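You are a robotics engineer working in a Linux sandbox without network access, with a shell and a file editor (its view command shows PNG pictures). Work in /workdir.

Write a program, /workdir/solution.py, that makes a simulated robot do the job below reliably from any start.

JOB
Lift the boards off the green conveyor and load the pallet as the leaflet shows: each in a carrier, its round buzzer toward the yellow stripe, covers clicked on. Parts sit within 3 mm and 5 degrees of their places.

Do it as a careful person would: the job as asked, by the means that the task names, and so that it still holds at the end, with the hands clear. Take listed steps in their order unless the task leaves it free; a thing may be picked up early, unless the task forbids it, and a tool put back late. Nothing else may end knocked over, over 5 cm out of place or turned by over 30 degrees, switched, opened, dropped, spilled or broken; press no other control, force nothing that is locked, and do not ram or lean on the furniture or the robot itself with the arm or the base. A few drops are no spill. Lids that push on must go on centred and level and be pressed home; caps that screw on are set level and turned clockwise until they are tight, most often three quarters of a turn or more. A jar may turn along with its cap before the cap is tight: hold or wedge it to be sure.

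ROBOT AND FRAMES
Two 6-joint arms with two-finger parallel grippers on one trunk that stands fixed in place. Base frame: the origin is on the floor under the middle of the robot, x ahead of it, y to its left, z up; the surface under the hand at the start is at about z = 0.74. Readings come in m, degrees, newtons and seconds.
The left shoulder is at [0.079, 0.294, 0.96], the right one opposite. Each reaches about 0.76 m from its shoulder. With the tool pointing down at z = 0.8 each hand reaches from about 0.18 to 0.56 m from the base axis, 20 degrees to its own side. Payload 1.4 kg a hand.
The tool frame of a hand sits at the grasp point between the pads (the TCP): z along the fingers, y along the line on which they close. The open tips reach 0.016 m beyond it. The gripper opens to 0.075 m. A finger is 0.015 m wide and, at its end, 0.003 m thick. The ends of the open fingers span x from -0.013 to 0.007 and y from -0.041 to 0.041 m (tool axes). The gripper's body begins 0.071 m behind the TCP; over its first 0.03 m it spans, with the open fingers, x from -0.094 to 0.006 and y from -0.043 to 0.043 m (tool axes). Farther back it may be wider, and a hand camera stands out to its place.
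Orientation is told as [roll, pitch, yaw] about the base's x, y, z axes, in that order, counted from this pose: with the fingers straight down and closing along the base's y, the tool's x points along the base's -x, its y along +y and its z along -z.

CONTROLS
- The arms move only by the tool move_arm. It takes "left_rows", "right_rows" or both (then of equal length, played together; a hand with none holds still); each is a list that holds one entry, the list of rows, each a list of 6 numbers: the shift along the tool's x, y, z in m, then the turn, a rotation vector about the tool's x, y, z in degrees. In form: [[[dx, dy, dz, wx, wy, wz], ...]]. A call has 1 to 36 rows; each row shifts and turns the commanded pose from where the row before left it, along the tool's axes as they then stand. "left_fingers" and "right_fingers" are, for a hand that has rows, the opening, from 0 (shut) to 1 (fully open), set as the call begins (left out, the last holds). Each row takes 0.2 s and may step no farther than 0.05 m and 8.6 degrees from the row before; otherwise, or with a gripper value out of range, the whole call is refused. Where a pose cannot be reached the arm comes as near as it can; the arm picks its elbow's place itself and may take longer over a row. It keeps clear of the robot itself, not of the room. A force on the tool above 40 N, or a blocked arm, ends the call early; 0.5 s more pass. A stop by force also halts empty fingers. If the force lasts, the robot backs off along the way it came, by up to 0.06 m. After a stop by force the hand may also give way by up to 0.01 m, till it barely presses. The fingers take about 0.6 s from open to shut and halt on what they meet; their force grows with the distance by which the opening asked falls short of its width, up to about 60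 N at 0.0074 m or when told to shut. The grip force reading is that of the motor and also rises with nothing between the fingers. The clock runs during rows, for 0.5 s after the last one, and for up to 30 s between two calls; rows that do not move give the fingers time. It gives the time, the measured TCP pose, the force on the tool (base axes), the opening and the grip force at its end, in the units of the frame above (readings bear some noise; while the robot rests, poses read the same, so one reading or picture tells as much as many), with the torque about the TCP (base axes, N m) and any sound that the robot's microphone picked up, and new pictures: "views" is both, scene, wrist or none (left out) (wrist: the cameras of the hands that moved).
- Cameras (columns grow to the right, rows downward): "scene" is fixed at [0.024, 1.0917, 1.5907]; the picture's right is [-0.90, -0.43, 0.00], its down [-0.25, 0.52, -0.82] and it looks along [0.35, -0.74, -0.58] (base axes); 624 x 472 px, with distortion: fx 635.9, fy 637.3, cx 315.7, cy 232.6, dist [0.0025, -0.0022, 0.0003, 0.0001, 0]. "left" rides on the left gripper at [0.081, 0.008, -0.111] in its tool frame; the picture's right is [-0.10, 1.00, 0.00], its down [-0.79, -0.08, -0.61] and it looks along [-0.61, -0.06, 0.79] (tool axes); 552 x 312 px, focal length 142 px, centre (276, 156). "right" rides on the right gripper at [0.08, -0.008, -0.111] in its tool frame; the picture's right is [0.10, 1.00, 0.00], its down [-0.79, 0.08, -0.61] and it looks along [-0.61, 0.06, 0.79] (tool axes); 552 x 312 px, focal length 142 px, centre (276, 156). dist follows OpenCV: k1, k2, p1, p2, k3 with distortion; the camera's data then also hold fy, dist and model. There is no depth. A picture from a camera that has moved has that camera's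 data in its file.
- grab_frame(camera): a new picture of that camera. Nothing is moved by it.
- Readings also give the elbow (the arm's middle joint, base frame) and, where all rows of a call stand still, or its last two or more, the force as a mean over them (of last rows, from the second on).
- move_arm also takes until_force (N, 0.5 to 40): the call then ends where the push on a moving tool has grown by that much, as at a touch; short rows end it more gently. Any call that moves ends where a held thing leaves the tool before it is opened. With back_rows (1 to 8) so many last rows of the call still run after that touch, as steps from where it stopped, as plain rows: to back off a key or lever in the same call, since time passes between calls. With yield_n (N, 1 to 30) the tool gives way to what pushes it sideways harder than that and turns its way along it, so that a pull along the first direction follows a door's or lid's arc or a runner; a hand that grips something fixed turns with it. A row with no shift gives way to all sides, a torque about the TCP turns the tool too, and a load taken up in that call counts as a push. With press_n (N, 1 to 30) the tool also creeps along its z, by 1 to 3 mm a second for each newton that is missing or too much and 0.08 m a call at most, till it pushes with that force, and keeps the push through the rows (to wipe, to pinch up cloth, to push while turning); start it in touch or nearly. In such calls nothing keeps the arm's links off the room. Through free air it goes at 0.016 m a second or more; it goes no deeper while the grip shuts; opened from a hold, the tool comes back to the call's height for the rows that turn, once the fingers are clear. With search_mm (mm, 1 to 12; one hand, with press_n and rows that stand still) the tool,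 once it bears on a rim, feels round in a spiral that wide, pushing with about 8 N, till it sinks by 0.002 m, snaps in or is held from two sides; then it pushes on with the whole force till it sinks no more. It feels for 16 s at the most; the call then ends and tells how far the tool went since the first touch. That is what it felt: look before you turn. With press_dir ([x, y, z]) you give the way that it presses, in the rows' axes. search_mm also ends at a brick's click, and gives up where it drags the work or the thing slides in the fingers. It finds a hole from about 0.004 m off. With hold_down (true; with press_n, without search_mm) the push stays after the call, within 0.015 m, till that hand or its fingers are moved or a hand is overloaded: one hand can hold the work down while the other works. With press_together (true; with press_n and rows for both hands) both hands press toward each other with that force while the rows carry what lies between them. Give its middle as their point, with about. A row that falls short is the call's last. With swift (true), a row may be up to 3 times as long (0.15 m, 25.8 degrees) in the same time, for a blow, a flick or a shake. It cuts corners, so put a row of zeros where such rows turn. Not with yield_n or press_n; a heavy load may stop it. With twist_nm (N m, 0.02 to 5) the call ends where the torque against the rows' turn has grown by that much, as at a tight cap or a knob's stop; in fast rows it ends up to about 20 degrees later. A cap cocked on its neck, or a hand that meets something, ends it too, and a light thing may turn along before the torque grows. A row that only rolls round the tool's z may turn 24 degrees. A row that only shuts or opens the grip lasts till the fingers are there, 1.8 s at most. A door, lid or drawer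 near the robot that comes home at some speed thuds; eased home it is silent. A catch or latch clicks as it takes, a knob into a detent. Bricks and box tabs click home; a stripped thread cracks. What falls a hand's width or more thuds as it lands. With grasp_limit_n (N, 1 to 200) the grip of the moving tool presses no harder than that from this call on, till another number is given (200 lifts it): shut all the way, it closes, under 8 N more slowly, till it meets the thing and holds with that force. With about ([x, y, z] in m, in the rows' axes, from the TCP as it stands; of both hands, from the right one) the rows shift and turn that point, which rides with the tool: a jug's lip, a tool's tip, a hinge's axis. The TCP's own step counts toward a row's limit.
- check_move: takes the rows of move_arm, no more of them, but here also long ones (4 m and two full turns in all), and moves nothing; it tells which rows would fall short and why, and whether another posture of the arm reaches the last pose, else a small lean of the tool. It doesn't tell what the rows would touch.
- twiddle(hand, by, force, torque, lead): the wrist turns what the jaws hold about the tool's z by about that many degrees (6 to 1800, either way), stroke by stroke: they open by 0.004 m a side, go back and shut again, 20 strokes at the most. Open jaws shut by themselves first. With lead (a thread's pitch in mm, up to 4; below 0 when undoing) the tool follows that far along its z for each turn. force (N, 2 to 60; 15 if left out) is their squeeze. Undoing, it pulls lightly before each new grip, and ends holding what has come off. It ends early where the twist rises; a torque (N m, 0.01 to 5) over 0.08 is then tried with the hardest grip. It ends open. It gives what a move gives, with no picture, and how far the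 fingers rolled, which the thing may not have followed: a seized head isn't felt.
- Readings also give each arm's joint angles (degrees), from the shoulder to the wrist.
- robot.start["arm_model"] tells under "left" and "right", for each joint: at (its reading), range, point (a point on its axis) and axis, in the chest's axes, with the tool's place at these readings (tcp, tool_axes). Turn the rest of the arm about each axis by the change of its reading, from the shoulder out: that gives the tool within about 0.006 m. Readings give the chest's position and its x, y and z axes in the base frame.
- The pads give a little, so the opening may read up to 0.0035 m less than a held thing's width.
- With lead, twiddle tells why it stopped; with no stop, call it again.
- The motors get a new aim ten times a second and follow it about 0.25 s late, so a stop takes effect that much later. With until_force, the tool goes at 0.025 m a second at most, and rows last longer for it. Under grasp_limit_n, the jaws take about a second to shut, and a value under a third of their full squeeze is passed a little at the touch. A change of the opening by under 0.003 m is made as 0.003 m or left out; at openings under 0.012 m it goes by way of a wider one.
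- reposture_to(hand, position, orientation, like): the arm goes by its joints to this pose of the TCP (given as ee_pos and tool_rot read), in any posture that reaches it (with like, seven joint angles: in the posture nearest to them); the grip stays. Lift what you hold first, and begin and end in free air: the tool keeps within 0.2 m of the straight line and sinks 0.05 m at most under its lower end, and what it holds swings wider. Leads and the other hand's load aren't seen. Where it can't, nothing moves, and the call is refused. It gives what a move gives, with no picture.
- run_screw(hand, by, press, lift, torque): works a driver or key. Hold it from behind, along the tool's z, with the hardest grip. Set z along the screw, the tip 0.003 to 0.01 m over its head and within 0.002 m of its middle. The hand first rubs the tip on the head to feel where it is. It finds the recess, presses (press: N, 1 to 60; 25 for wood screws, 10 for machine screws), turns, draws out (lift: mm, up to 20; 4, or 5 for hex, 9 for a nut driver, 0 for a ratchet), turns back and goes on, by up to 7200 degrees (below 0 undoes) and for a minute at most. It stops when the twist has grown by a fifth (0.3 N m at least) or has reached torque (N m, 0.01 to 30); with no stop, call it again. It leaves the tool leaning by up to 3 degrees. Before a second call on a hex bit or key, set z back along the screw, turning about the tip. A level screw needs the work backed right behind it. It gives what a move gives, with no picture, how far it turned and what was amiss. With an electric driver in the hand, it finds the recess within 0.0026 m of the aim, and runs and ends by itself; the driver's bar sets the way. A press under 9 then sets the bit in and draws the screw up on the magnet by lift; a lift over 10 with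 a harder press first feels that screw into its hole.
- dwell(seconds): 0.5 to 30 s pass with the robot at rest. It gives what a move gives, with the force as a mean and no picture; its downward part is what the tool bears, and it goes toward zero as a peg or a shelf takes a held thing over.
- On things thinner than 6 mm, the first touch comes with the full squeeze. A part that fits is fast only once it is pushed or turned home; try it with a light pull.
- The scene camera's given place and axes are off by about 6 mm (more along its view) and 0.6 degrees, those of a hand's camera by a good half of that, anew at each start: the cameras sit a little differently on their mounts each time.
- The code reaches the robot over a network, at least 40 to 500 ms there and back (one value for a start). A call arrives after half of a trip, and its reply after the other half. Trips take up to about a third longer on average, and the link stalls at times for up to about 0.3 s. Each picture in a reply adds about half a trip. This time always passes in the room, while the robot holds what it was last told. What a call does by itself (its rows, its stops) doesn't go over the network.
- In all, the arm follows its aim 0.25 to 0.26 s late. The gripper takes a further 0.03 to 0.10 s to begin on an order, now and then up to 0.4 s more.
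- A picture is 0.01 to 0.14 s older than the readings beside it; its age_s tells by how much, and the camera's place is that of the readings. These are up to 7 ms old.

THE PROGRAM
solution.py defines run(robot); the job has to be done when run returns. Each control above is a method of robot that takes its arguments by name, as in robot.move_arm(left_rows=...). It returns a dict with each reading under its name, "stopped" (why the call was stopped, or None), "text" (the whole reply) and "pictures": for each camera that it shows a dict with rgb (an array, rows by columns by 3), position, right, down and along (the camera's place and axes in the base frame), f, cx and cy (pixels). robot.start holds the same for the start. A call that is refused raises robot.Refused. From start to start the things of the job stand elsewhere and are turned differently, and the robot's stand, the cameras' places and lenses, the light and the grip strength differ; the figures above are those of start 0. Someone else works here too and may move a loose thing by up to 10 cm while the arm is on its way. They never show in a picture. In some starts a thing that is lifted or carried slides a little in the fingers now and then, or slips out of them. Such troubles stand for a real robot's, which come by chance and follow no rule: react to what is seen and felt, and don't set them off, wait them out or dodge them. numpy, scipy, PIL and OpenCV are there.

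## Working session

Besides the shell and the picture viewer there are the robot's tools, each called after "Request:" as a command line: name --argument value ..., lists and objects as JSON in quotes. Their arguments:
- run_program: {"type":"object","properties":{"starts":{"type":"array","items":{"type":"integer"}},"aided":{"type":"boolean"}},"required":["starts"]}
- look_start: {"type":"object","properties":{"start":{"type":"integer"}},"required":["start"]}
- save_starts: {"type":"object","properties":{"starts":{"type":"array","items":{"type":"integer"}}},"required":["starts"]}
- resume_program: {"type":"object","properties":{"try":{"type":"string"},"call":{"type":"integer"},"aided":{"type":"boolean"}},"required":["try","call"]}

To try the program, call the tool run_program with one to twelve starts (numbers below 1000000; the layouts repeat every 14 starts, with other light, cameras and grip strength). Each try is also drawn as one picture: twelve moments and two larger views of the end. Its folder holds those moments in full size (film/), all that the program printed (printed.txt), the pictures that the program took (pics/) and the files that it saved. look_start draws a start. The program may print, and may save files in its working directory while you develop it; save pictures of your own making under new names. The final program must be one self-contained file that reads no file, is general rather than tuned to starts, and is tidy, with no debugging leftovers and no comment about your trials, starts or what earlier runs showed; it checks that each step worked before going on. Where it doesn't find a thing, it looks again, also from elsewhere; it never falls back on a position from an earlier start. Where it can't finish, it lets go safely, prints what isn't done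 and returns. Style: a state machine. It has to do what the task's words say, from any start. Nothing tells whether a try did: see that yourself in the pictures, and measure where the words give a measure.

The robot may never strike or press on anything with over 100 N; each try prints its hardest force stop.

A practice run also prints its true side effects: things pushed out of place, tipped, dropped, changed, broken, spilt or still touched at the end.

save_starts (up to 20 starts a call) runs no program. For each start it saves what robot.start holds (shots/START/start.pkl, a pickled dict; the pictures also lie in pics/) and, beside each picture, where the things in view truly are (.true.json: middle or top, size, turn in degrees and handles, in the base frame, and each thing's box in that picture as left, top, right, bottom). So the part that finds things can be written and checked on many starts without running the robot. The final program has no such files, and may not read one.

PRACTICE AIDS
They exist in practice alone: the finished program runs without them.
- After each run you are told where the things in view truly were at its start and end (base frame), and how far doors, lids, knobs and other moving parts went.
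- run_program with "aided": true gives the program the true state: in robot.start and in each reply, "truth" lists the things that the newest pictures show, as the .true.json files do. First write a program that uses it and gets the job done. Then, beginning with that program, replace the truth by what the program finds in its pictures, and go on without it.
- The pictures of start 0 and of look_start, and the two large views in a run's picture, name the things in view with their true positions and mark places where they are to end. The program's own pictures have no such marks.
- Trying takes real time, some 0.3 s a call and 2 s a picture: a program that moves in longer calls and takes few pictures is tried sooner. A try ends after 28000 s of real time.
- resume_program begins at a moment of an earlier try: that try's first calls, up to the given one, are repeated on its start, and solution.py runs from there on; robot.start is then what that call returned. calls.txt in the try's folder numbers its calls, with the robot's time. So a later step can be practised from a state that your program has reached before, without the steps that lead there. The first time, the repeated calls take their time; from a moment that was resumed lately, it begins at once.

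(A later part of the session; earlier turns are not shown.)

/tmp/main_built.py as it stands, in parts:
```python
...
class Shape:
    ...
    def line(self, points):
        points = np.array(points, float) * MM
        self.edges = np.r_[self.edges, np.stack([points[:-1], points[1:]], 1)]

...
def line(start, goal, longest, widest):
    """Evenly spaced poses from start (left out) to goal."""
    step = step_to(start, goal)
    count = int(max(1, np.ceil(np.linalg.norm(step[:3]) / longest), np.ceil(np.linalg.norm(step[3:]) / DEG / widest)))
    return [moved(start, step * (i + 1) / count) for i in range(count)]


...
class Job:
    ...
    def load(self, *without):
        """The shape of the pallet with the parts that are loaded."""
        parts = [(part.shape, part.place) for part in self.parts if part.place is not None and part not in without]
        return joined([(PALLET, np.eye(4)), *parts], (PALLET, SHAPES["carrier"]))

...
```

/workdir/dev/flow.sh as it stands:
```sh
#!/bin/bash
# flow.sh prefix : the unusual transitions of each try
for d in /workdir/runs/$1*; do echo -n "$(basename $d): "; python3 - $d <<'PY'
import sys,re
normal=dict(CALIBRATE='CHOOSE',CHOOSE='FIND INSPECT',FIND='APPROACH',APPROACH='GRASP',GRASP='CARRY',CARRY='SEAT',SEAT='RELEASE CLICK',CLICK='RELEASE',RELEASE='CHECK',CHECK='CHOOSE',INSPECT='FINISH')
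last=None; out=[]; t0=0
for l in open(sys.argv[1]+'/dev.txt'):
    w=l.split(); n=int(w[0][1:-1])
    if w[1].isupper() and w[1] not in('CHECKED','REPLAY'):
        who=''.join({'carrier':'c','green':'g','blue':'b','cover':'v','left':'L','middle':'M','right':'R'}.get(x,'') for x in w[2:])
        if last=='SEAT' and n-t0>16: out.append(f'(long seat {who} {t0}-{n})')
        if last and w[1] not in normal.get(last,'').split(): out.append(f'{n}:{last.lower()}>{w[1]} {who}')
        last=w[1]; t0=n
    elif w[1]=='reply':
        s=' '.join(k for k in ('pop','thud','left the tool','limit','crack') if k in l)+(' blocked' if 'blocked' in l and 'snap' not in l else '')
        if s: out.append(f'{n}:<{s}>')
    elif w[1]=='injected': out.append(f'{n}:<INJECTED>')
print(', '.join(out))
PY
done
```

```bash
cd /workdir; bash dev/flow.sh 029; grep -E " (miss|to|pressed|plan|sought|reply|[A-Z_]+) " runs/029_start30/dev.txt | awk -F'[][]' '$2>=60 && $2<=112' | cut -c1-190
```

```text
029_start30: 41:choose>HAND_ON cL, 41:hand_on>APPROACH cL, 100:<left the tool>, 100:carry>RECOVER cR, 102:recover>SEEK cR, 104:seek>APPROACH cR, 106:approach>APPROACH cR, 109:approach>APPROACH cR, 116:grasp>SET_DOWN cR, 122:set_down>CHOOSE cR, 122:choose>APPROACH cR, 230:grasp>SET_DOWN vM, 236:set_down>CHOOSE vM, 236:choose>APPROACH vM, 304:grasp>SET_DOWN vR, 310:set_down>CHOOSE vR, 310:choose>APPROACH vR
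029_start31: 23:approach>APPROACH cM, 43:choose>HAND_ON cL, 43:hand_on>FIND cL, (long seat vR 230-288)
029_start32: 41:choose>HAND_ON cL, 41:hand_on>FIND cL, (long seat cL 52-90), 90:seat>SET_DOWN cL, 96:set_down>CHOOSE cL, 96:choose>APPROACH cL, (long seat cL 105-129), (long seat cR 147-165), (long seat vM 253-281)
029_start33: 41:choose>HAND_ON cL, 41:hand_on>FIND cL, 138:approach>CLEAR gL, 144:clear>APPROACH gL
029_start34: 41:choose>HAND_ON cL, 41:hand_on>APPROACH cL, 175:check>APPROACH gL, 183:grasp>DRAG gL, 186:drag>RELEASE gL
029_start35: 41:choose>HAND_ON cL, 41:hand_on>APPROACH cL, (long seat vR 253-271)
029_start36: 43:choose>HAND_ON cL, 43:hand_on>APPROACH cL, 131:check>APPROACH gR, 138:grasp>DRAG gR, 141:drag>RELEASE gR, 145:check>APPROACH gR, 151:grasp>DRAG gR, 154:drag>RELEASE gR, (long seat vM 216-238), (long seat vR 283-313)
029_start37: 42:choose>HAND_ON cL, 42:hand_on>FIND cL, 48:grasp>APPROACH cL, 50:approach>APPROACH cL, 165:check>APPROACH gL, 171:grasp>DRAG gL, 174:drag>RELEASE gL
029_start38: 41:choose>HAND_ON cL, 41:hand_on>FIND cL, 161:check>APPROACH gL, 167:grasp>DRAG gL, 170:drag>RELEASE gL, 214:grasp>APPROACH vL, 216:approach>APPROACH vL, 218:approach>APPROACH vL, (long seat vR 266-288)
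029_start39: 43:choose>HAND_ON cL, 43:hand_on>APPROACH cL, 182:check>APPROACH gL, 188:grasp>DRAG gL, 191:drag>RELEASE gL, (long seat vR 266-320)
029_start40: 41:choose>HAND_ON cL, 41:hand_on>FIND cL, 116:check>APPROACH gR, 125:grasp>DRAG gR, 128:drag>RELEASE gR, 185:check>APPROACH gL, 191:grasp>DRAG gL, 194:drag>RELEASE gL
029_start41: 41:choose>HAND_ON cL, 41:hand_on>APPROACH cL, 87:find>FIND cR, 179:check>APPROACH gL, 185:grasp>DRAG gL, 188:drag>RELEASE gL, (long seat vR 264-292)
[61] CHECK carrier for the left slot
[62]   CHECKED carrier for the left slot [-0.03  0.19 -0.13 -0.33 -0.83  0.05] 1.5 [] ([0.443, 0.116, 0.766], -12.0, 0, [0.753, 0.779])
[62] CHOOSE carrier for the left slot
[62] FIND carrier for the middle slot
[65] APPROACH carrier for the middle slot
[65]   plan right -10 67 [ 483.65 -352.34  739.93   -0.03    0.08    9.88] ([0.485, -0.348, 0.753], 9.0, 0, [0.74, 0.766])
[67] GRASP carrier for the middle slot
[71] CARRY carrier for the middle slot
[74]   miss [ 4.32 -7.35 39.4  -0.3   0.61 -1.98] [-2.1 -2.5 -0.8] ([0.423, 0.006, 0.805], -14.0, 1, [0.79, 0.819])
[74] SEAT carrier for the middle slot
[75]   to 21.2 [-1.21 -1.25 -1.28 -0.28  0.08 -0.22] [ 0.4   0.98  0.53 -0.63  0.67 -0.89]
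[76]   miss [-0.57 -1.03 20.23 -0.42  0.19 -0.17] [ 0.1 -0.5  0.4] ([0.42, 0.013, 0.786], -13.0, 1, [0.772, 0.799])
[77]   to 13.2 [-0.18  0.31  0.64 -0.1  -0.01  0.09] [ 0.23  0.91  0.95 -0.91 -0.11 -0.73]
[78]   miss [ 0.09  0.61 13.51 -0.26 -0.15  0.07] [ 0.4  0.9 -0.1] ([0.421, 0.015, 0.779], -12.0, 0, [0.766, 0.792])
[79]   to 6.5 [ 1.47 -0.16  1.47 -0.07  0.12  0.19] [-0.12  0.73  1.58 -1.41 -0.5  -0.39]
[80]   miss [-0.32  1.15  8.14 -0.02  0.02  0.47] [-0.9 -1.2  0.1] ([0.42, 0.015, 0.774], -12.0, 0, [0.76, 0.787])
[81]   to -2.5 [ 0.66  0.74  2.9   0.17 -0.05 -0.19] [-0.34  1.14  1.13 -1.15 -0.26  0.66]
[82]   miss [ 0.59  0.79  0.4   0.45 -0.53 -0.26] [-1.2 -1.5  2.7] ([0.421, 0.015, 0.766], -13.0, 0, [0.753, 0.779])
[82] RELEASE carrier for the middle slot
[84] CHECK carrier for the middle slot
[85]   CHECKED carrier for the middle slot [ 0.37  0.67  0.58  0.2  -0.99 -0.11] 1.59 [] ([0.421, 0.015, 0.766], -12.0, 0, [0.753, 0.779])
[85] CHOOSE carrier for the middle slot
[85] FIND carrier for the right slot
[87] APPROACH carrier for the right slot
[87]   plan right -36 121 [ 629.08 -463.25  739.59    0.01    0.04   30.22] ([0.628, -0.458, 0.753], 31.0, 0, [0.74, 0.766])
[89] GRASP carrier for the right slot
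[98] CARRY carrier for the right slot
[100]    reply STOP stopped in row 11 (right hand): the held thing left the tool; the commanded pose is now the measured one
[100] RECOVER carrier for the right slot
[102] SEEK carrier for the right slot
[104]   sought [ 383.26 -108.27  749.84    2.91    5.05  -11.4 ] [1.43, 1.53] ([0.421, 0.015, 0.766], -12.0, 0, [0.753, 0.779])
[104] APPROACH carrier for the right slot
[104]   plan right -6 93 [ 383.26 -108.27  749.84    2.91    5.05  -11.4 ] ([0.421, 0.015, 0.766], -12.0, 0, [0.753, 0.779])
[106]   sought [ 456.89 -227.82  775.07   -5.83  -43.14  106.38] [1.0] ([0.484, -0.242, 0.753], 9.0, 0, [0.74, 0.766])
[106] APPROACH carrier for the right slot
[107]   plan left 0 133 [ 456.89 -227.82  775.07   -5.83  -43.14  106.38] ([0.484, -0.242, 0.753], 9.0, 0, [0.74, 0.766])
[108]    reply  the left forearm leant on something, up to 11 N
[109]   sought [ 485.11 -247.36  744.8     1.77    0.7  -170.48] [1.52, 1.16] ([0.484, -0.242, 0.753], 9.0, 0, [0.74, 0.766])
[109] APPROACH carrier for the right slot
[110]   plan right 0 94 [ 485.11 -247.36  744.8     1.77    0.7  -170.48] ([0.484, -0.242, 0.753], 9.0, 0, [0.74, 0.766])
[112] GRASP carrier for the right slot
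```

```bash
cd /workdir; awk -F'[][]' '$2>=87 && $2<=110' runs/029_start30/dev.txt | grep -v judge | cut -c1-190; ls runs/029_start30/pics | awk -F_ '{print $1}' | uniq | tr '\n' ' ' | cut -c1-600; cat dev/t55.py | head -40
```

```text
[87]       colour {'carrier': 0.9450282357183598}
[87] APPROACH carrier for the right slot
[87]   plan right -36 121 [ 629.08 -463.25  739.59    0.01    0.04   30.22] ([0.628, -0.458, 0.753], 31.0, 0, [0.74, 0.766])
[89]       colour {'carrier': 0.741924173047577}
[89] GRASP carrier for the right slot
[91]       colour {'carrier': 0.7558494408669888}
[91]   above [-1.43 -3.12 25.53 -0.14 -0.48 -0.39]
[93]       colour {'carrier': 0.7002241887598212}
[93]   above [ 0.34  2.52 14.98  0.25  0.14  0.25]
[95]       colour {'carrier': 0.7445133944483218}
[95]   above [-0.64  1.29 17.38 -0.16  0.21  0.26]
[96]   down [ 0.4  -1.07  3.31 -0.24 -0.02 -0.31]
[97]   down [ 0.6   0.31 -0.37 -0.01 -0.11  0.16]
[98]   opening 0.0675
[98] CARRY carrier for the right slot
[100]    reply STOP stopped in row 11 (right hand): the held thing left the tool; the commanded pose is now the measured one
[100] RECOVER carrier for the right slot
[102] SEEK carrier for the right slot
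[104]     pallet 0.85 [ 0.59 -1.62 -0.98 -0.28 -0.22 -0.23]
[104]       colour {'carrier': 0.7868679525889881}
[104]       colour {'carrier': -0.003547419346852018}
[104]   sought [ 383.26 -108.27  749.84    2.91    5.05  -11.4 ] [1.43, 1.53] ([0.421, 0.015, 0.766], -12.0, 0, [0.753, 0.779])
[104] APPROACH carrier for the right slot
[104]   plan right -6 93 [ 383.26 -108.27  749.84    2.91    5.05  -11.4 ] ([0.421, 0.015, 0.766], -12.0, 0, [0.753, 0.779])
[106]     pallet 0.86 [-3.98  2.67  0.35  0.13  0.08  0.39]
[106]       colour {'carrier': 0.5740063282705985}
[106]   sought [ 456.89 -227.82  775.07   -5.83  -43.14  106.38] [1.0] ([0.484, -0.242, 0.753], 9.0, 0, [0.74, 0.766])
[106] APPROACH carrier for the right slot
[107]   plan left 0 133 [ 456.89 -227.82  775.07   -5.83  -43.14  106.38] ([0.484, -0.242, 0.753], 9.0, 0, [0.74, 0.766])
[108]    reply  the left forearm leant on something, up to 11 N
[109]       colour {'carrier': 0.8675226601393262}
[109]       colour {'carrier': 0.6107530915161047}
[109]   sought [ 485.11 -247.36  744.8     1.77    0.7  -170.48] [1.52, 1.16] ([0.484, -0.242, 0.753], 9.0, 0, [0.74, 0.766])
[109] APPROACH carrier for the right slot
[110]   plan right 0 94 [ 485.11 -247.36  744.8     1.77    0.7  -170.48] ([0.484, -0.242, 0.753], 9.0, 0, [0.74, 0.766])
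000 005 008 010 013 017 019 022 024 027 029 032 039 041 044 046 049 052 057 059 066 068 071 073 076 080 084 086 089 095 097 100 102 104 108 110 113 115 117 119 130 133 138 142 144 156 158 163 166 168 170 172 174 178 181 183 185 192 194 196 199 203 205 207 210 216 218 221 223 225 229 231 234 236 241 243 245 248 250 252 256 258 260 263 265 267 269 280 282 287 289 291 294 296 298 300 302 307 310 312 314 316 323 325 327 330 332 334 339 341 345 347 358 360 366 368 370 372 374 376 382 384 
from fs import *
import sys,time,types
m.P=lambda *a:None
D=load(); part=int(sys.argv[1]); cnt={}
for i,d in enumerate(D):
    k=d['run'],d['drop']
    if not d['t'] or d['t']['tilt']>60 or (d['t']['tilt']<8 and d['by']!='seek'): continue
    if d['by']!='seek' and i not in (11,26,30,47,54,60,68,71,73,90,100,109): continue
    cnt[k]=cnt.get(k,0)+1
    if cnt[k]>3 or list(cnt).index(k)%2!=part: continue
    t0=time.time(); v=d['view']; kind={'carrier':m.CARRIER,'cover':m.COVER}.get(d['name'],m.BOARD)
    p=m.Part(kind,0,d['name']); p.pose=d['fell']
    known=[d['pallet']@T for n,T in d['loaded'] if n==d['name']]
    if len(sys.argv)>2: known+=[m.pose((*t['centre'][:2],t['foot_top_z'][0])) for t in d['truth'] if d['name'].replace('board','controller') in t['name'] and t is not d['t'] and t['tilt']<2]
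    res=[(m.inverse(v.camera)@T,q) for T,q in m.hunt(v,p,d["others"],known)]
    res.sort(key=lambda r:5*m.distance(v.camera@r[0],p.pose)-r[1])
    print(i,d['run'][4:],d['by'],d['name'][:5],d['t']['tilt'],f'{time.time()-t0:.0f}s',' | '.join(f"{q:.2f} {np.array(err(d,v.camera@s)).round()} low {m.apply(v.camera@s,p.shape.corners)[:,2].min()*1e3-740:.0f}" for s,q in res),flush=True)
```

```bash
cd /workdir; python3 - <<'E'
import pickle,cv2,numpy as np
L=pickle.load(open('runs/029_start30/log.pkl','rb'))
ims=[]
for i in (104,106,109):
    n,k,r=L[i]; p=list(r['pictures'].values())[0]
    ims.append(cv2.resize(np.asarray(p['rgb'])[...,2::-1],None,fx=1.8,fy=1.8,interpolation=cv2.INTER_CUBIC))
    print(i,n,k,[(t['name'][:12],t['centre'],t['yaw']+90,t['tilt']) for t in (r.get('truth') if isinstance(r.get('truth'),list) else sum([v if isinstance(v,list) else v.get('things',[]) for v in r['truth'].values()],[])) if 'carrier' in t['name']])
for i in (100,101,102,103,105,107,108,110):
    r=L[i][2]; print(i,r['time_s'],r['left_ee_pos'],r['left_tool_rot'],r['right_ee_pos'],r['right_tool_rot'],r['left_joint angles'],r['left_elbow'])
cv2.imwrite('/tmp/a.png',np.vstack(ims))
E
```

```text
104 grab_frame {'camera': 'right'} [('aluminium bo', [0.443, 0.116, 0.766], -12.0, 0), ('aluminium bo', [0.421, 0.015, 0.766], -12.0, 0), ('aluminium bo', [0.484, -0.242, 0.753], 9.0, 0)]
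106 grab_frame {'camera': 'right'} [('aluminium bo', [0.443, 0.116, 0.766], -12.0, 0), ('aluminium bo', [0.421, 0.015, 0.766], -12.0, 0), ('aluminium bo', [0.484, -0.242, 0.753], 9.0, 0)]
109 grab_frame {'camera': 'left'} [('aluminium bo', [0.443, 0.116, 0.766], -12.0, 0), ('aluminium bo', [0.421, 0.015, 0.766], -12.0, 0), ('aluminium bo', [0.484, -0.242, 0.753], 9.0, 0)]
100 194.7 [0.2973, 0.333, 0.9525] [-0.5, -3.4, 1.0] [0.4241, -0.1554, 0.8149] [-2.4, -34.8, -1.1] [-7.3, -0.3, 0.0, 110.6, 66.3, 89.2, -6.3] [0.078, 0.302, 1.224]
101 196.7 [0.2973, 0.333, 0.9525] [-0.5, -3.4, 1.0] [0.4241, -0.1555, 0.8148] [-2.4, -34.8, -1.1] [-7.3, -0.3, 0.0, 110.6, 66.3, 89.2, -6.3] [0.078, 0.302, 1.224]
102 199.0 [0.2973, 0.333, 0.9525] [-0.5, -3.4, 1.0] [0.4243, -0.1549, 0.857] [-2.0, -35.4, -1.2] [-7.3, -0.3, 0.0, 110.6, 66.3, 89.2, -6.3] [0.078, 0.302, 1.224]
103 201.5 [0.2973, 0.333, 0.9525] [-0.5, -3.4, 1.0] [0.4158, -0.1571, 0.8955] [-2.3, -12.7, 1.8] [-7.3, -0.3, 0.0, 110.6, 66.3, 89.2, -6.3] [0.078, 0.302, 1.224]
105 218.8 [0.2974, 0.333, 0.9526] [-0.5, -3.4, 1.0] [0.377, -0.1138, 0.8317] [0.0, 0.4, -10.1] [-7.4, -0.3, 0.0, 110.6, 66.3, 89.2, -6.3] [0.078, 0.302, 1.224]
107 237.8 [0.2974, 0.3331, 0.9526] [-0.5, -3.4, 1.0] [0.3002, -0.3296, 0.9529] [-1.0, 1.9, 1.5] [-7.4, -0.3, 0.0, 110.6, 66.3, 89.2, -6.3] [0.078, 0.302, 1.224]
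108 242.9 [0.4011, -0.2368, 0.8726] [36.8, -28.4, -89.7] [0.2984, -0.336, 0.9514] [-2.6, 2.2, 1.2] [64.8, 69.4, 0.0, 31.0, 39.3, 112.6, -23.6] [0.1739, 0.058, 1.053]
110 263.4 [0.302, 0.3317, 0.958] [0.2, -3.0, 0.6] [0.2965, -0.3345, 0.9517] [-2.1, 2.5, 1.2] [-6.5, 0.9, 0.0, 108.2, 67.9, 89.9, -5.8] [0.084, 0.3029, 1.2238]
```

View /tmp/a.png

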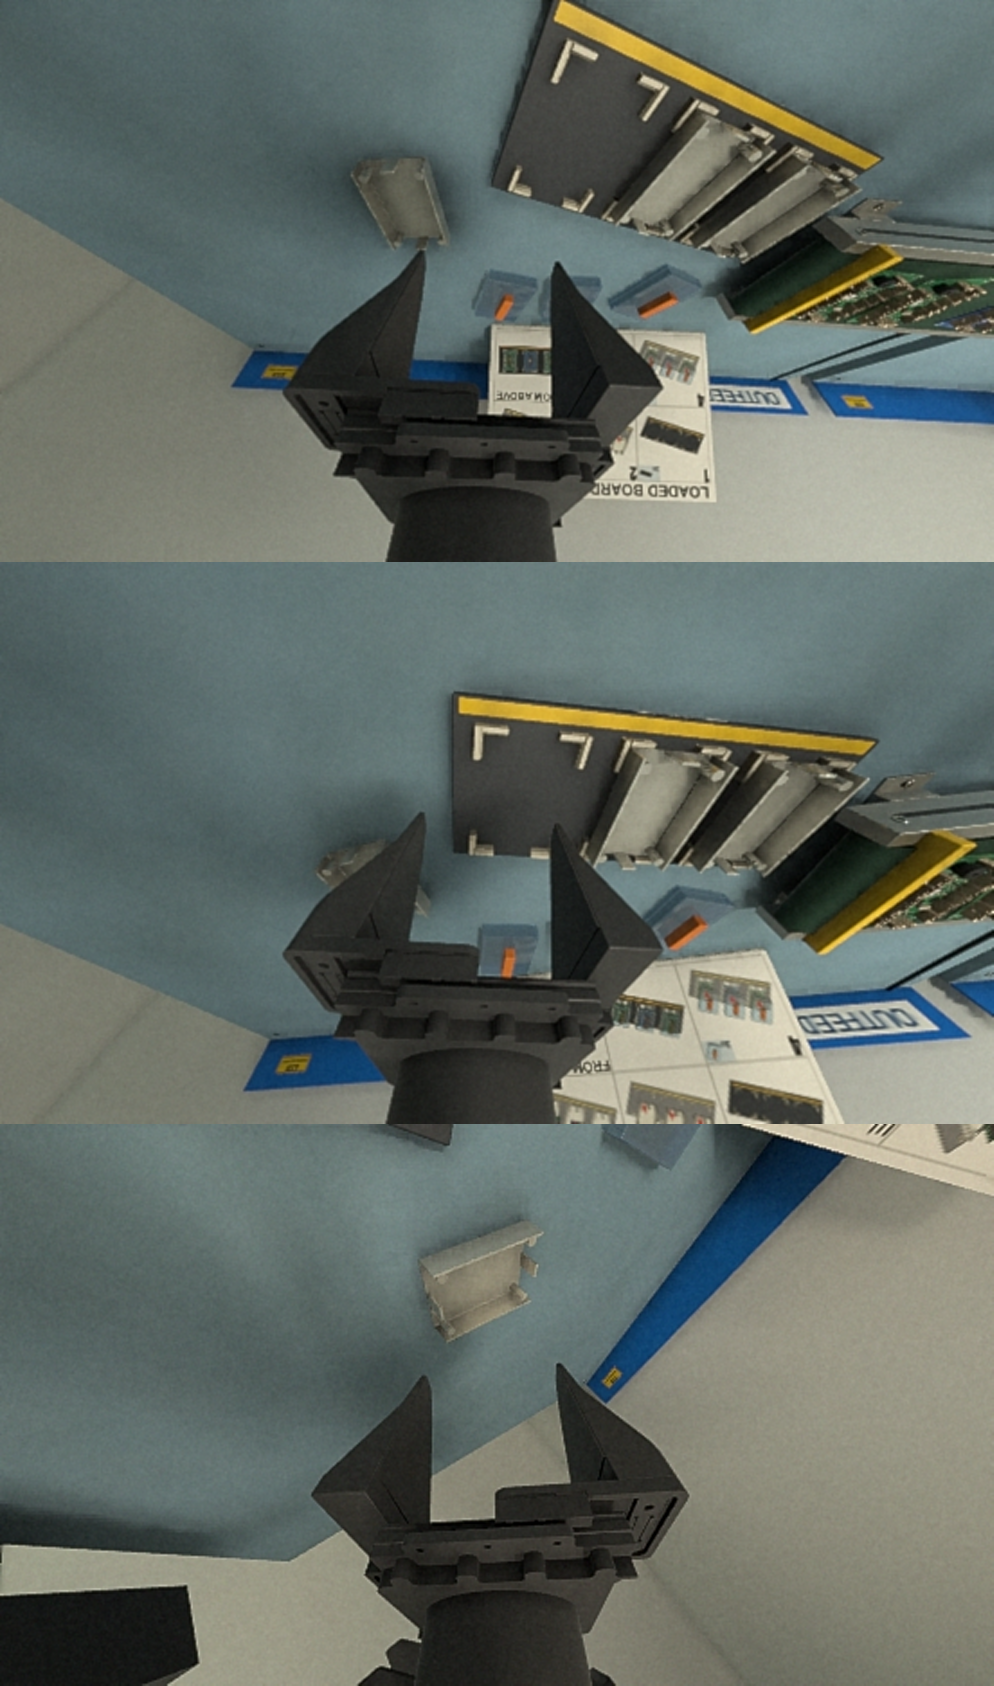

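```bash
cd /workdir; grep "^\[104\]" runs/029_start30/dev.txt | grep judge | sort -k3,3nr | head -12 | cut -c1-120; grep "^\[104\]" runs/029_start30/dev.txt | grep judge | sort -k4,4nr | head -5 | cut -c1-120; grep "^\[106\]" runs/029_start30/dev.txt | grep judge | sort -k3,3nr | head -4 | cut -c1-120; cat dev/replay.py; cat dev/dbg.py; cat dev/fs.py
```

```text
[104]       judge 0.83 0.0 [ 388.52 -108.01  741.49    2.51   -3.55  -12.36]
[104]       judge 0.81 0.0 [ 385.02 -106.87  747.19    6.12    2.68  -11.8 ]
[104]       judge 0.81 0.66 [ 382.04 -113.26  753.48   -6.65   -0.88  -12.1 ]
[104]       judge 0.81 0.72 [ 383.26 -108.27  749.84    2.91    5.05  -11.4 ]
[104]       judge 0.77 0.6 [ 382.05 -106.8   755.68    8.47   11.34  -11.12]
[104]       judge 0.77 0.74 [ 382.07 -112.74  750.49   -5.8     3.98  -11.24]
[104]       judge 0.76 0.55 [ 384.83 -113.51  751.73   -6.95   -5.31  -13.03]
[104]       judge 0.76 0.61 [ 382.88 -113.41  754.32   -6.51   -2.79  -12.48]
[104]       judge 0.76 0.64 [ 384.61 -107.7   750.54    5.03    2.5   -11.74]
[104]       judge 0.75 0.63 [ 382.46 -113.55  756.21   -5.99    0.98  -11.82]
[104]       judge 0.74 0.0 [ 385.2  -113.37  751.5    -7.9   -18.46  -15.4 ]
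[104]       judge 0.74 0.64 [ 384.4  -107.31  751.06    6.12    2.79  -11.79]
[104]       judge 0.6 0.8 [ 477.92 -237.34  750.04   -6.      1.48    8.91]
[104]       judge 0.47 0.79 [ 480.12 -238.18  746.53   -5.73    1.42    8.68]
[104]       judge 0.47 0.79 [ 480.41 -238.    746.09   -5.19    1.35    8.67]
[104]       judge 0.56 0.79 [ 478.83 -237.16  749.49   -5.46    0.71    9.21]
[104]       judge 0.57 0.79 [ 478.51 -236.47  750.64   -4.85    0.25    9.41]
[106]       judge 0.68 0.0 [ 354.73  -91.74  748.31   -2.     -7.49 -102.41]
[106]       judge 0.66 0.0 [ 346.79  -84.18  741.55   -5.93   11.95 -100.99]
[106]       judge 0.59 0.0 [ 354.71  -90.02  749.47  -14.87  -15.91 -103.32]
[106]       judge 0.57 0.0 [ 354.03  -93.89  749.45    5.03   -1.41 -101.46]
from rec import *
import types,sys,os
class End(BaseException): pass
class Dummy:
    Refused=Exception; start=None
    def __getattr__(s,n): raise End()
def replay(run,upto=None,current=False,quiet=True):
    "re-run a logged try offline; gives the module, the job, and all fits"
    if current: m=build()
    else:
        m=types.ModuleType('main'); sys.modules['main']=m; exec(compile(open(f'/workdir/runs/{run}/main.py').read(),'main','exec'),m.__dict__)
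    cwd=os.getcwd(); os.chdir('/tmp'); rec=Rec(Dummy(),(run,upto or 99999)); os.chdir(cwd)
    m.P=(lambda *a:None) if quiet else (lambda *a:print(f'[{len(rec.log)-1}]',*a)); m.TRUTH=rec.truth; fits=[]; fit=m.fit
    def f(view,shape,T,sig,others=(),reaches=m.WIDE,ground='table'):
        T2,q=fit(view,shape,T,sig,others,reaches,ground)
        name=next((k for k,v in m.SHAPES.items() if v is shape),'hand' if shape is view.hand[0] else 'pallet')
        fits.append(dict(call=len(rec.log)-1,view=view,camera=view.camera,shape=shape,name=name,T0=T,T=T2,q=q,others=list(others),ground=ground,by=sys._getframe(1).f_code.co_name,side=job.arm.side,mount=job.arm.mount,truth=things(rec.log[-1][2])))
        return T2,q
    m.fit=f; job=m.Job(rec)
    try: job.run()
    except End: pass
    m.fit=fit
    return m,job,fits
import numpy as np, cv2, pickle, glob
np.set_printoptions(precision=2,suppress=True,linewidth=200)
def build(parts=None):
    import types
    src=''.join(open(f).read() for f in sorted(glob.glob('/workdir/dev/src/*.py')) if parts is None or f.split('/')[-1][0] in parts)
    open('/tmp/main_built.py','w').write(src)
    import sys; m=types.ModuleType('main'); sys.modules['main']=m; exec(compile(src,'/tmp/main_built.py','exec'),m.__dict__); return m
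def things(r):
    th=r.get('truth') or []; return th['things'] if isinstance(th,dict) else th
def draw(m,v,items,others=(),scale=3,box='auto',gamma=.8,pad=8):
    im=cv2.resize((255*(v.rgb.clip(0,255)/255)**gamma).astype(np.uint8),None,fx=scale,fy=scale,interpolation=cv2.INTER_CUBIC); Q=[]
    for i,it in enumerate(items):
        p=m.edge_points(v,list(items)+list(others),it,9999)[0]
        q=(v.project(m.apply(it[1],p))+.5)*scale-.5; Q.append(q)
        for x,y in q.round().astype(int): im[y:y+1+(scale>3),x:x+1+(scale>3)]=[(255,0,0),(255,0,255),(0,255,0),(0,255,255)][i%4]
    q=np.vstack(Q) if Q else []
    if box=='auto':
        if len(q): lo=np.maximum(q.min(0)-pad*scale,0).astype(int); hi=(q.max(0)+pad*scale).astype(int); im=im[lo[1]:hi[1],lo[0]:hi[0]]
    elif box: im=im[box[1]*scale:box[3]*scale,box[0]*scale:box[2]*scale]
    return im
def sheet(ims,out='/tmp/a.png',cols=2,size=None):
    if size: ims=[cv2.resize(i,None,fx=min(size/i.shape[1],size*.8/i.shape[0]),fy=min(size/i.shape[1],size*.8/i.shape[0]),interpolation=cv2.INTER_AREA) for i in ims]
    H=max(i.shape[0] for i in ims);W=max(i.shape[1] for i in ims)
    m=np.zeros((H*((len(ims)+cols-1)//cols),W*cols,3),np.uint8)
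    for k,i in enumerate(ims): m[k//cols*H:k//cols*H+i.shape[0],k%cols*W:k%cols*W+i.shape[1]]=i
    cv2.imwrite(out,m[...,::-1])
from dbg import *
m=build()
def load(files=('/tmp/f1.pkl','/tmp/f2.pkl')):
    D=sum([pickle.load(open(f,'rb')) for f in files],[])
    def sh(d): s=m.Shape(); s.__dict__.update(d); return s
    for d in D:
        d['view']=m.View(dict(rgb=d['rgb'].astype(np.float32),f=d['focal'],cx=d['centre'][0]+.5,cy=d['centre'][1]+.5),1,d['camera'],(sh(d['hand'][0]),d['hand'][1]))
        d['others']=[(sh(s),T) for s,T in d['others']]; del d['rgb']
        s=int(d['run'].split('start')[1]); import json
        th=json.load(open(glob.glob(f'/workdir/shots/{s}/pics/*scene.true.json')[0])); th=th['things'] if isinstance(th,dict) else th
        nm=d['name'].replace('board','controller')
        c=[t for t in d['truth'] if nm in t['name'] and all(np.linalg.norm(np.subtract(t['centre'],u['centre']))>.003 for u in th)
           and all(np.linalg.norm(t['centre']-m.apply(d['pallet']@T,[0,0,.012]))>.012 for n,T in d['loaded'] if n==d['name'])]
        d['t']=min(c,key=lambda t:np.hypot(*(t['centre'][:2]-d['fell'][:2,3]))) if c else None
    return D
def err(d,T):
    t=d['t']; h={'carrier':.013,'cover':.018}.get(d['name'],.0065)
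    e=(m.apply(T,[0,0,h])-t['centre'])*1e3; tilt=np.degrees(np.arccos(T[2,2].clip(-1,1))); dy=(m.yaw_of(T)-t['yaw']-90+90)%180-90
    return np.linalg.norm(e),tilt-t['tilt'],dy
```

```bash
cd /workdir; grep -l "leant\|rammed\|struck" runs/02*/dev.txt | while read f; do echo $f; grep "leant\|rammed\|struck" $f | cut -c1-150; done; cat > /tmp/j.py <<'E'
import pickle,glob,numpy as np
np.set_printoptions(precision=3,suppress=True,linewidth=200)
for f in sorted(glob.glob('/workdir/runs/029*/log.pkl')+glob.glob('/workdir/runs/027*/log.pkl')):
    L=pickle.load(open(f,'rb')); out=[]
    for s,sg in (('left',1),('right',-1)):
        R=[r for _,_,r in L if s+'_elbow' in r]
        r=max(R,key=lambda r:sg*r[s+'_joint angles'][0]); out.append(f"{r[s+'_joint angles'][:4]} {r[s+'_elbow']}")
    print(f.split('/')[-2][4:],*out)
E
python3 /tmp/j.py; ls -la /tmp/f1.pkl /tmp/f2.pkl
```

```text
runs/029_start30/dev.txt
[108]    reply  the left forearm leant on something, up to 11 N
start14 [52.5, 61.3, 0.0, 54.3] [0.2129, 0.1001, 1.087] [-35.6, 28.4, 0.0, 104.0] [0.1781, -0.385, 1.1922]
start15 [53.1, 49.5, 0.0, 59.5] [0.1921, 0.123, 1.1311] [-28.8, 6.2, 0.0, 102.3] [0.1021, -0.323, 1.2222]
start17 [51.8, 60.8, 0.0, 55.1] [0.2149, 0.1028, 1.0891] [-28.1, 5.7, 0.0, 102.9] [0.1011, -0.3219, 1.223]
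start18 [56.3, 57.3, 0.0, 60.6] [0.1941, 0.0982, 1.1031] [-28.8, 5.4, 0.0, 98.2] [0.099, -0.322, 1.223]
start19 [53.2, 60.3, 0.0, 58.6] [0.2089, 0.1001, 1.0911] [-29.2, 6.2, 0.0, 102.3] [0.102, -0.3238, 1.222]
start20 [46.6, 54.0, 0.0, 66.4] [0.2211, 0.1299, 1.1149] [-9.9, -2.4, 0.0, 102.2] [0.0691, -0.301, 1.224]
start22 [49.1, 53.3, 0.0, 65.8] [0.212, 0.125, 1.118] [-28.0, 6.4, 0.0, 101.9] [0.104, -0.323, 1.2218]
start26 [54.4, 54.8, 0.0, 63.6] [0.1969, 0.1081, 1.112] [-28.3, 6.2, 0.0, 90.3] [0.103, -0.3231, 1.222]
start30 [64.8, 69.4, 0.0, 31.0] [0.1739, 0.058, 1.053] [-28.3, 6.2, 0.0, 102.1] [0.103, -0.3231, 1.2219]
start31 [52.2, 59.1, 0.0, 54.6] [0.2111, 0.1048, 1.0959] [-28.1, 6.1, 0.0, 91.8] [0.1021, -0.3228, 1.223]
start32 [56.1, 57.1, 0.0, 59.0] [0.1951, 0.0989, 1.1033] [-28.9, 6.0, 0.0, 90.3] [0.1019, -0.3229, 1.223]
start33 [53.1, 60.7, 0.0, 58.0] [0.2099, 0.1, 1.089] [-23.4, 40.1, 0.0, 84.3] [0.2348, -0.3751, 1.1621]
start34 [46.9, 53.9, 0.0, 67.9] [0.219, 0.1299, 1.116] [-25.2, 6.1, 0.0, 92.9] [0.104, -0.321, 1.2219]
start35 [51.1, 52.1, 0.0, 67.6] [0.2031, 0.1221, 1.1221] [-28.1, 5.7, 0.0, 103.2] [0.101, -0.322, 1.2232]
start36 [49.2, 52.6, 0.0, 65.3] [0.21, 0.126, 1.12] [-28.0, 6.5, 0.0, 101.9] [0.1038, -0.3229, 1.222]
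start37 [49.5, 59.7, 0.0, 53.4] [0.2211, 0.112, 1.0932] [-25.7, 6.0, 0.0, 95.2] [0.1032, -0.321, 1.2228]
start38 [49.1, 57.2, 0.0, 61.3] [0.2189, 0.1169, 1.1031] [-25.1, 6.2, 0.0, 102.5] [0.1041, -0.3208, 1.2221]
start39 [47.7, 53.0, 0.0, 67.4] [0.2151, 0.1291, 1.1189] [-27.3, 44.7, 0.0, 92.0] [0.2431, -0.394, 1.1481]
start40 [54.6, 55.0, 0.0, 62.7] [0.197, 0.1071, 1.1108] [-10.1, -2.3, 0.0, 101.9] [0.0691, -0.302, 1.224]
start41 [51.5, 51.2, 0.0, 68.0] [0.2, 0.123, 1.126] [-25.5, 6.1, 0.0, 102.4] [0.104, -0.321, 1.222]
-rw-r--r-- 1 agent agent 70188032 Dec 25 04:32 /tmp/f1.pkl
-rw-r--r-- 1 agent agent 65813589 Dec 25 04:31 /tmp/f2.pkl
```

```bash
cd /workdir; grep -E " (miss|to|pressed|plan|reply|[A-Z_]+) " runs/029_start31/dev.txt | awk -F'[][]' '$2>=218 && $2<=290' | cut -c1-130 | awk '{gsub(/ +/," ")}1' | head -64
```

```text
[218] plan right -26 113 [ 585.67 -120.25 739.79 -0.08 -0.02 -15.11] ([0.584, -0.118, 0.758], -15.0, 0, [0.74, 0.776])
[220] GRASP cover for the right slot
[227] CARRY cover for the right slot
[230] miss [-0.06 -5.44 53.15 -0.53 -0.21 0.02] [1.1 1. 0.1] ([0.422, -0.109, 0.843], 5.0, 0, [0.824, 0.861])
[230] SEAT cover for the right slot
[231] to 19.2 [-1.42 0.98 -1.93 -0.32 0.36 0.03] [-0.05 1.06 0.74 -1.17 -0.88 0.12]
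[232] miss [-0.92 0.67 18.57 -0.19 0.45 0.17] [-1.2 0.7 1.6] ([0.421, -0.103, 0.808], 5.0, 1, [0.79, 0.827])
[233] to 11.2 [-0.08 -0.49 -1.23 0.08 0.2 -0.18] [-0.13 1.04 0.67 -1.02 -0.43 0.1 ]
[234] miss [-0.71 0.99 10.24 0.07 0.19 0.05] [-0.1 -0.1 0.4] ([0.422, -0.103, 0.8], 5.0, 0, [0.781, 0.818])
[235] to 8.7 [-0.44 0.07 -0.41 0.05 0.08 -0.05] [-0.31 1.11 0.6 -1.01 0.2 -0.27]
[236] miss [-0.39 1.08 8.33 0.2 0.11 0.14] [0.6 0.1 1.3] ([0.422, -0.103, 0.798], 5.0, 0, [0.78, 0.816])
[237] to 8.7 [-0.23 -0.32 -0.26 -0.05 -0.13 0.01] [-0.36 0.43 0.35 -0.53 0.4 -0.24]
[238] miss [ 0.16 -0.06 8.11 -0.06 -0.15 -0.11] [ 0.2 0.4 -0.6] ([0.422, -0.104, 0.798], 5.0, 0, [0.78, 0.816])
[239] to 4.1 [ 0.42 0.28 2.74 0.11 -0.14 0.14] [-0.32 1.51 0.57 -1.3 -0.44 -0.45]
[240] miss [ 0.68 0.21 7.38 -0.08 -0.2 0.09] [-1.9 0. 3.4] ([0.423, -0.103, 0.797], 5.0, 0, [0.779, 0.815])
[241] to 3.4 [ 0.36 0.35 3.88 0.05 -0.17 0.02] [-0.38 1.64 0.68 -1.57 -0.82 -0.17]
[242] miss [ 0.71 0.3 7.38 0.03 -0.23 0.17] [-0.5 -0.3 3.9] ([0.423, -0.103, 0.797], 5.0, 0, [0.779, 0.815])
[243] to 3.4 [ 0.54 0.12 3.86 0.11 -0.25 0.04] [-0.33 1.7 0.54 -1.38 -0.77 0.21]
[244] miss [ 0.72 0.33 7.35 0.06 -0.22 0.17] [-1.2 -1.2 4.9] ([0.423, -0.103, 0.797], 5.0, 0, [0.779, 0.815])
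[245] to 3.3 [ 0.46 0.09 3.88 0.09 -0.25 0.09] [-0.33 1.72 0.52 -1.38 -0.62 0.26]
[246] miss [ 0.67 0.33 7.44 0.1 -0.22 0.13] [-2. -0.2 4.2] ([0.423, -0.103, 0.797], 5.0, 0, [0.779, 0.815])
[247] to 16.2 [ 0.86 0.24 1.63 0.03 -0.04 0.02] [-0.3 -1.49 -0.92 0.32 -0.32 0.19]
[248] miss [ 0.89 0.4 16.55 -0.05 0.06 0.1 ] [-0.1 -0.2 -1.5] ([0.423, -0.103, 0.806], 5.0, 1, [0.787, 0.824])
[249] to 11.2 [ 1.58 0.64 0.37 0.06 -0.21 0.06] [-0.29 1.03 0.71 -0.91 -0.23 0.25]
[250] miss [ 2.41 1.05 13. 0. 0.13 0.05] [0.3 1. 1.6] ([0.424, -0.102, 0.803], 5.0, 0, [0.784, 0.821])
[251] to 11.5 [0.44 0.34 0.57 0. 0.01 0.04] [-0.21 -1.57 0.83 -1.16 0.32 0.23]
[252] miss [ 0.26 -0.06 11.2 0.13 -0.05 0.05] [ 2.6 1.3 -2. ] ([0.423, -0.104, 0.801], 5.0, 0, [0.782, 0.819])
[253] to 7.2 [-0.43 0.59 -0.71 0.21 -0.1 0.13] [-0.09 1.16 0.37 -0.6 0.63 0.27]
[254] miss [ 0.71 0.21 7.87 0.21 -0.22 0.02] [1.2 0.9 0.7] ([0.423, -0.103, 0.797], 5.0, 0, [0.779, 0.816])
[255] to 3.9 [ 0.24 0.47 3.01 0.27 -0.28 0.01] [ 0.05 1.69 0.37 -0.85 0.66 0.23]
[256] miss [ 0.75 0.22 7.49 0.27 -0.26 0. ] [-0.4 0.5 4.7] ([0.423, -0.103, 0.797], 5.0, 0, [0.779, 0.815])
[257] to 3.5 [ 0.57 0.23 3.8 0.31 -0.32 0.04] [ 0.17 1.8 0.39 -0.91 0.73 0.32]
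[258] miss [ 0.65 0.22 7.59 0.21 -0.3 -0.02] [-0.1 -0.1 5.5] ([0.423, -0.103, 0.797], 5.0, 0, [0.779, 0.815])
[259] to 16.2 [ 0.6 0.09 1.06 0.09 -0.04 -0.11] [ 0.07 -1.48 -0.89 0.36 0.59 -0.1 ]
[260] miss [ 1.95 0.59 16.33 -0.08 -0.05 -0.06] [ 0.4 -0.6 -1.5] ([0.424, -0.103, 0.806], 5.0, 0, [0.787, 0.824])
[261] to 11.2 [ 0.5 0.45 -0.28 0.08 -0.13 -0.06] [-0.15 1.09 0.51 -0.61 -0.3 -0.5 ]
[262] miss [ 1.91 0.61 11.75 0.1 0.1 -0.13] [0.2 0.9 0.2] ([0.424, -0.103, 0.801], 5.0, 0, [0.783, 0.82])
[263] to 7.8 [-0.06 0.08 0.04 -0.05 0.32 -0.08] [-0.08 0.88 0.99 -1.27 0.16 -0.67]
[264] miss [ 0.94 0.25 7.95 -0.14 0.27 0.07] [-0.1 -0.1 0.3] ([0.423, -0.103, 0.797], 5.0, 1, [0.779, 0.816])
[265] to 4.0 [ 0.14 0.37 2.39 -0.09 0.09 0.14] [-0.22 1.15 1.21 -1.72 0.13 -0.44]
[266] miss [ 1.05 0.35 7. -0.06 0.34 0.29] [-0.4 -0.4 6.7] ([0.424, -0.103, 0.796], 5.0, 1, [0.778, 0.815])
[267] to 3.0 [-0.12 0.28 3.78 -0.04 0.29 0.1 ] [-0.13 1.26 1.49 -2.27 0.71 0.31]
[268] miss [1.15 0.34 6.99 0.01 0.34 0.3 ] [0. 0.1 7.4] ([0.424, -0.103, 0.796], 5.0, 1, [0.778, 0.815])
[269] to 3.0 [-0.4 1.38 3.92 0.08 0.26 0.39] [-0.04 1.32 1.42 -2.14 0.88 0.45]
[270] miss [1.75 0.32 6.97 0.03 0.36 0.26] [ 0. -0.8 6. ] ([0.424, -0.103, 0.796], 5.0, 1, [0.778, 0.815])
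[271] to 3.0 [0.41 0.76 3.94 0.09 0.31 0.27] [ 0.15 1.2 1.62 -2.27 0.91 0.46]
[272] miss [ 2.02 0.37 6.99 -0.04 0.32 0.28] [0.7 0.3 6.1] ([0.424, -0.103, 0.796], 5.0, 1, [0.778, 0.815])
[273] to 16.2 [-0.52 -1.37 -1.17 -0.26 0.34 0.1 ] [ 0.2 -1.8 0.97 0.08 0.58 0.47]
[274] miss [-1.94 -1.24 13.85 -0.35 0.34 0.09] [ 1.6 0.3 -0.9] ([0.42, -0.105, 0.803], 5.0, 1, [0.784, 0.822])
[275] to 12.3 [-2.17 -0.86 -0.59 -0.09 0.36 -0.2 ] [ 0.14 -0.99 0.75 -1.41 0.02 0.14]
[276] miss [-2.4 -0.55 12.25 -0.1 0.4 -0.14] [1.2 1.2 0.3] ([0.42, -0.104, 0.802], 5.0, 1, [0.783, 0.82])
[277] to 10.7 [-0.7 -0.1 -0.44 0.1 0.02 0. ] [ 0.15 0.28 0.56 -1.07 0.25 -0.45]
[278] miss [-1.18 0.44 11.06 0.14 0.04 -0.21] [ 0.4 0.2 -0.4] ([0.421, -0.103, 0.801], 5.0, 0, [0.782, 0.819])
[279] to 7.1 [ 0.68 0.58 0.94 0.17 -0.31 -0.18] [ 0.04 1.15 0.51 -0.89 0.3 -0.85]
[280] miss [-0.34 1.07 8.78 0.26 -0.41 -0. ] [-0.8 -0.1 0.5] ([0.421, -0.102, 0.798], 5.0, 0, [0.78, 0.817])
[281] to 8.7 [ 0.81 0.67 0.34 0.18 -0.24 0.06] [-0.07 1.03 -1.06 0.55 0.55 -0.59]
[282] miss [-0.51 0.98 8.96 0.09 -0.28 0.13] [-2.4 -0.9 0.4] ([0.421, -0.102, 0.798], 5.0, 0, [0.78, 0.816])
[283] to 8.7 [ 0.49 -0.25 -0.12 0.08 -0.18 -0.07] [-0.22 1.05 -1.19 0.71 0.32 -0.38]
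[284] miss [-0.8 0.73 8.96 0.03 -0.12 0.18] [-1.6 -1.3 0.5] ([0.421, -0.103, 0.798], 5.0, 0, [0.78, 0.817])
[285] to 5.0 [ 0.8 0.05 0.31 0.07 -0.24 0.01] [-0.31 1.11 0.49 -0.75 0.39 0.12]
[286] miss [-0.48 0.69 5.7 0.08 -0.19 0.04] [ 0.4 -0.1 1.5] ([0.421, -0.103, 0.795], 5.0, 0, [0.777, 0.813])
[287] to -2.5 [ 0.99 0.59 3.57 0.12 -0.34 -0.05] [-0.37 1.53 0.71 -1.3 0.23 0.07]
[288] miss [ 0.07 0.56 1.74 0.15 -0.25 0.05] [-1.4 -0.6 3.6] ([0.422, -0.103, 0.791], 5.0, 0, [0.773, 0.81])
[288] CLICK cover for the right slot
```

```bash
cd /workdir; cat > dev/t60.py <<'E'
import glob,re,sys,numpy as np,cv2
np.set_printoptions(precision=2,suppress=True,linewidth=200)
def arrs(l): return [np.array(x.split(),float) for x in re.findall(r'\[([-\d. e+]+)\]',l.split(' ',1)[1])]
kind=sys.argv[1]; rim={'cover':7.2,'carrier':9.2,'board':3.2}[kind]
rows=[]
for f in sorted(glob.glob('/workdir/runs/02[1-9]*/dev.txt')+glob.glob('/workdir/runs/03*/dev.txt')):
    state=None; prev=None; h=None
    for l in open(f):
        w=l.split()
        if w[1].isupper() and w[1]!='CHECKED': state=(w[1],'board' if 'board' in l else w[2] if len(w)>2 else '')
        elif w[1]=='plan': side,tilt=w[2],w[3]
        elif w[1]=='to': h=float(w[2]); to=arrs(l)
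        elif w[1]=='miss':
            a=arrs(l)
            if state==('SEAT',kind) and h is not None and prev is not None: rows.append((f.split('/')[-2],w[0],side,-int(tilt),h,prev,a[0],a[1]))
            prev=a[0]; h=None
im=np.full((900,1500,3),255,np.uint8)
def pt(x,y,c,ox,r=3): cv2.circle(im,(int(ox+x*80),int(450-y*80)),r,c,-1)
for ox in (375,1125):
    for k in range(-4,5): cv2.line(im,(ox+k*80,100),(ox+k*80,800),(200,)*3 if k else (0,0,0)); cv2.line(im,(ox-350,450+k*80),(ox+350,450+k*80),(200,)*3 if k else (0,0,0))
ins=[];ca=[]
for r in rows:
    h,p,a=r[4:7]
    if p[2]>rim-.6 and h<rim-1.5:
        if a[2]<rim-1.2: pt(p[0],p[1],(0,160,0),375); pt(a[0],a[1],(0,160,0),1125); ins.append(r)
        elif a[2]<rim+1 and a[2]-h>2.5: pt(p[0],p[1],(0,0,255),375); pt(a[0],a[1],(0,0,255),1125); ca.append(r)
cv2.putText(im,'before step (x right, y up)',(100,50),0,1,(0,0,0),2); cv2.putText(im,'after step',(900,50),0,1,(0,0,0),2)
cv2.imwrite('/tmp/a.png',im); print(len(ins),len(ca))
for side in ('left','right'):
    a=np.array([r[6] for r in ins if r[2]==side]); print(side,len(a),a.mean(0),a.std(0))
    a=np.array([r[6] for r in ca if r[2]==side]); print(side,'caught',len(a),a.mean(0),a.std(0))
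E
python3 dev/t60.py cover
```

```text
90 52
left 50 [-0.69  0.    3.64  0.    0.09 -0.02] [0.71 0.43 1.49 0.16 0.51 0.14]
left caught 19 [ 1.29 -1.32  7.1  -0.13 -0.41 -0.18] [0.45 0.74 0.4  0.2  0.17 0.15]
right 40 [-0.89 -0.08  3.74 -0.    0.11  0.03] [0.78 0.47 1.31 0.18 0.35 0.16]
right caught 33 [ 0.17  0.34  7.34  0.04 -0.01  0.06] [2.   0.7  0.35 0.17 0.38 0.13]
```

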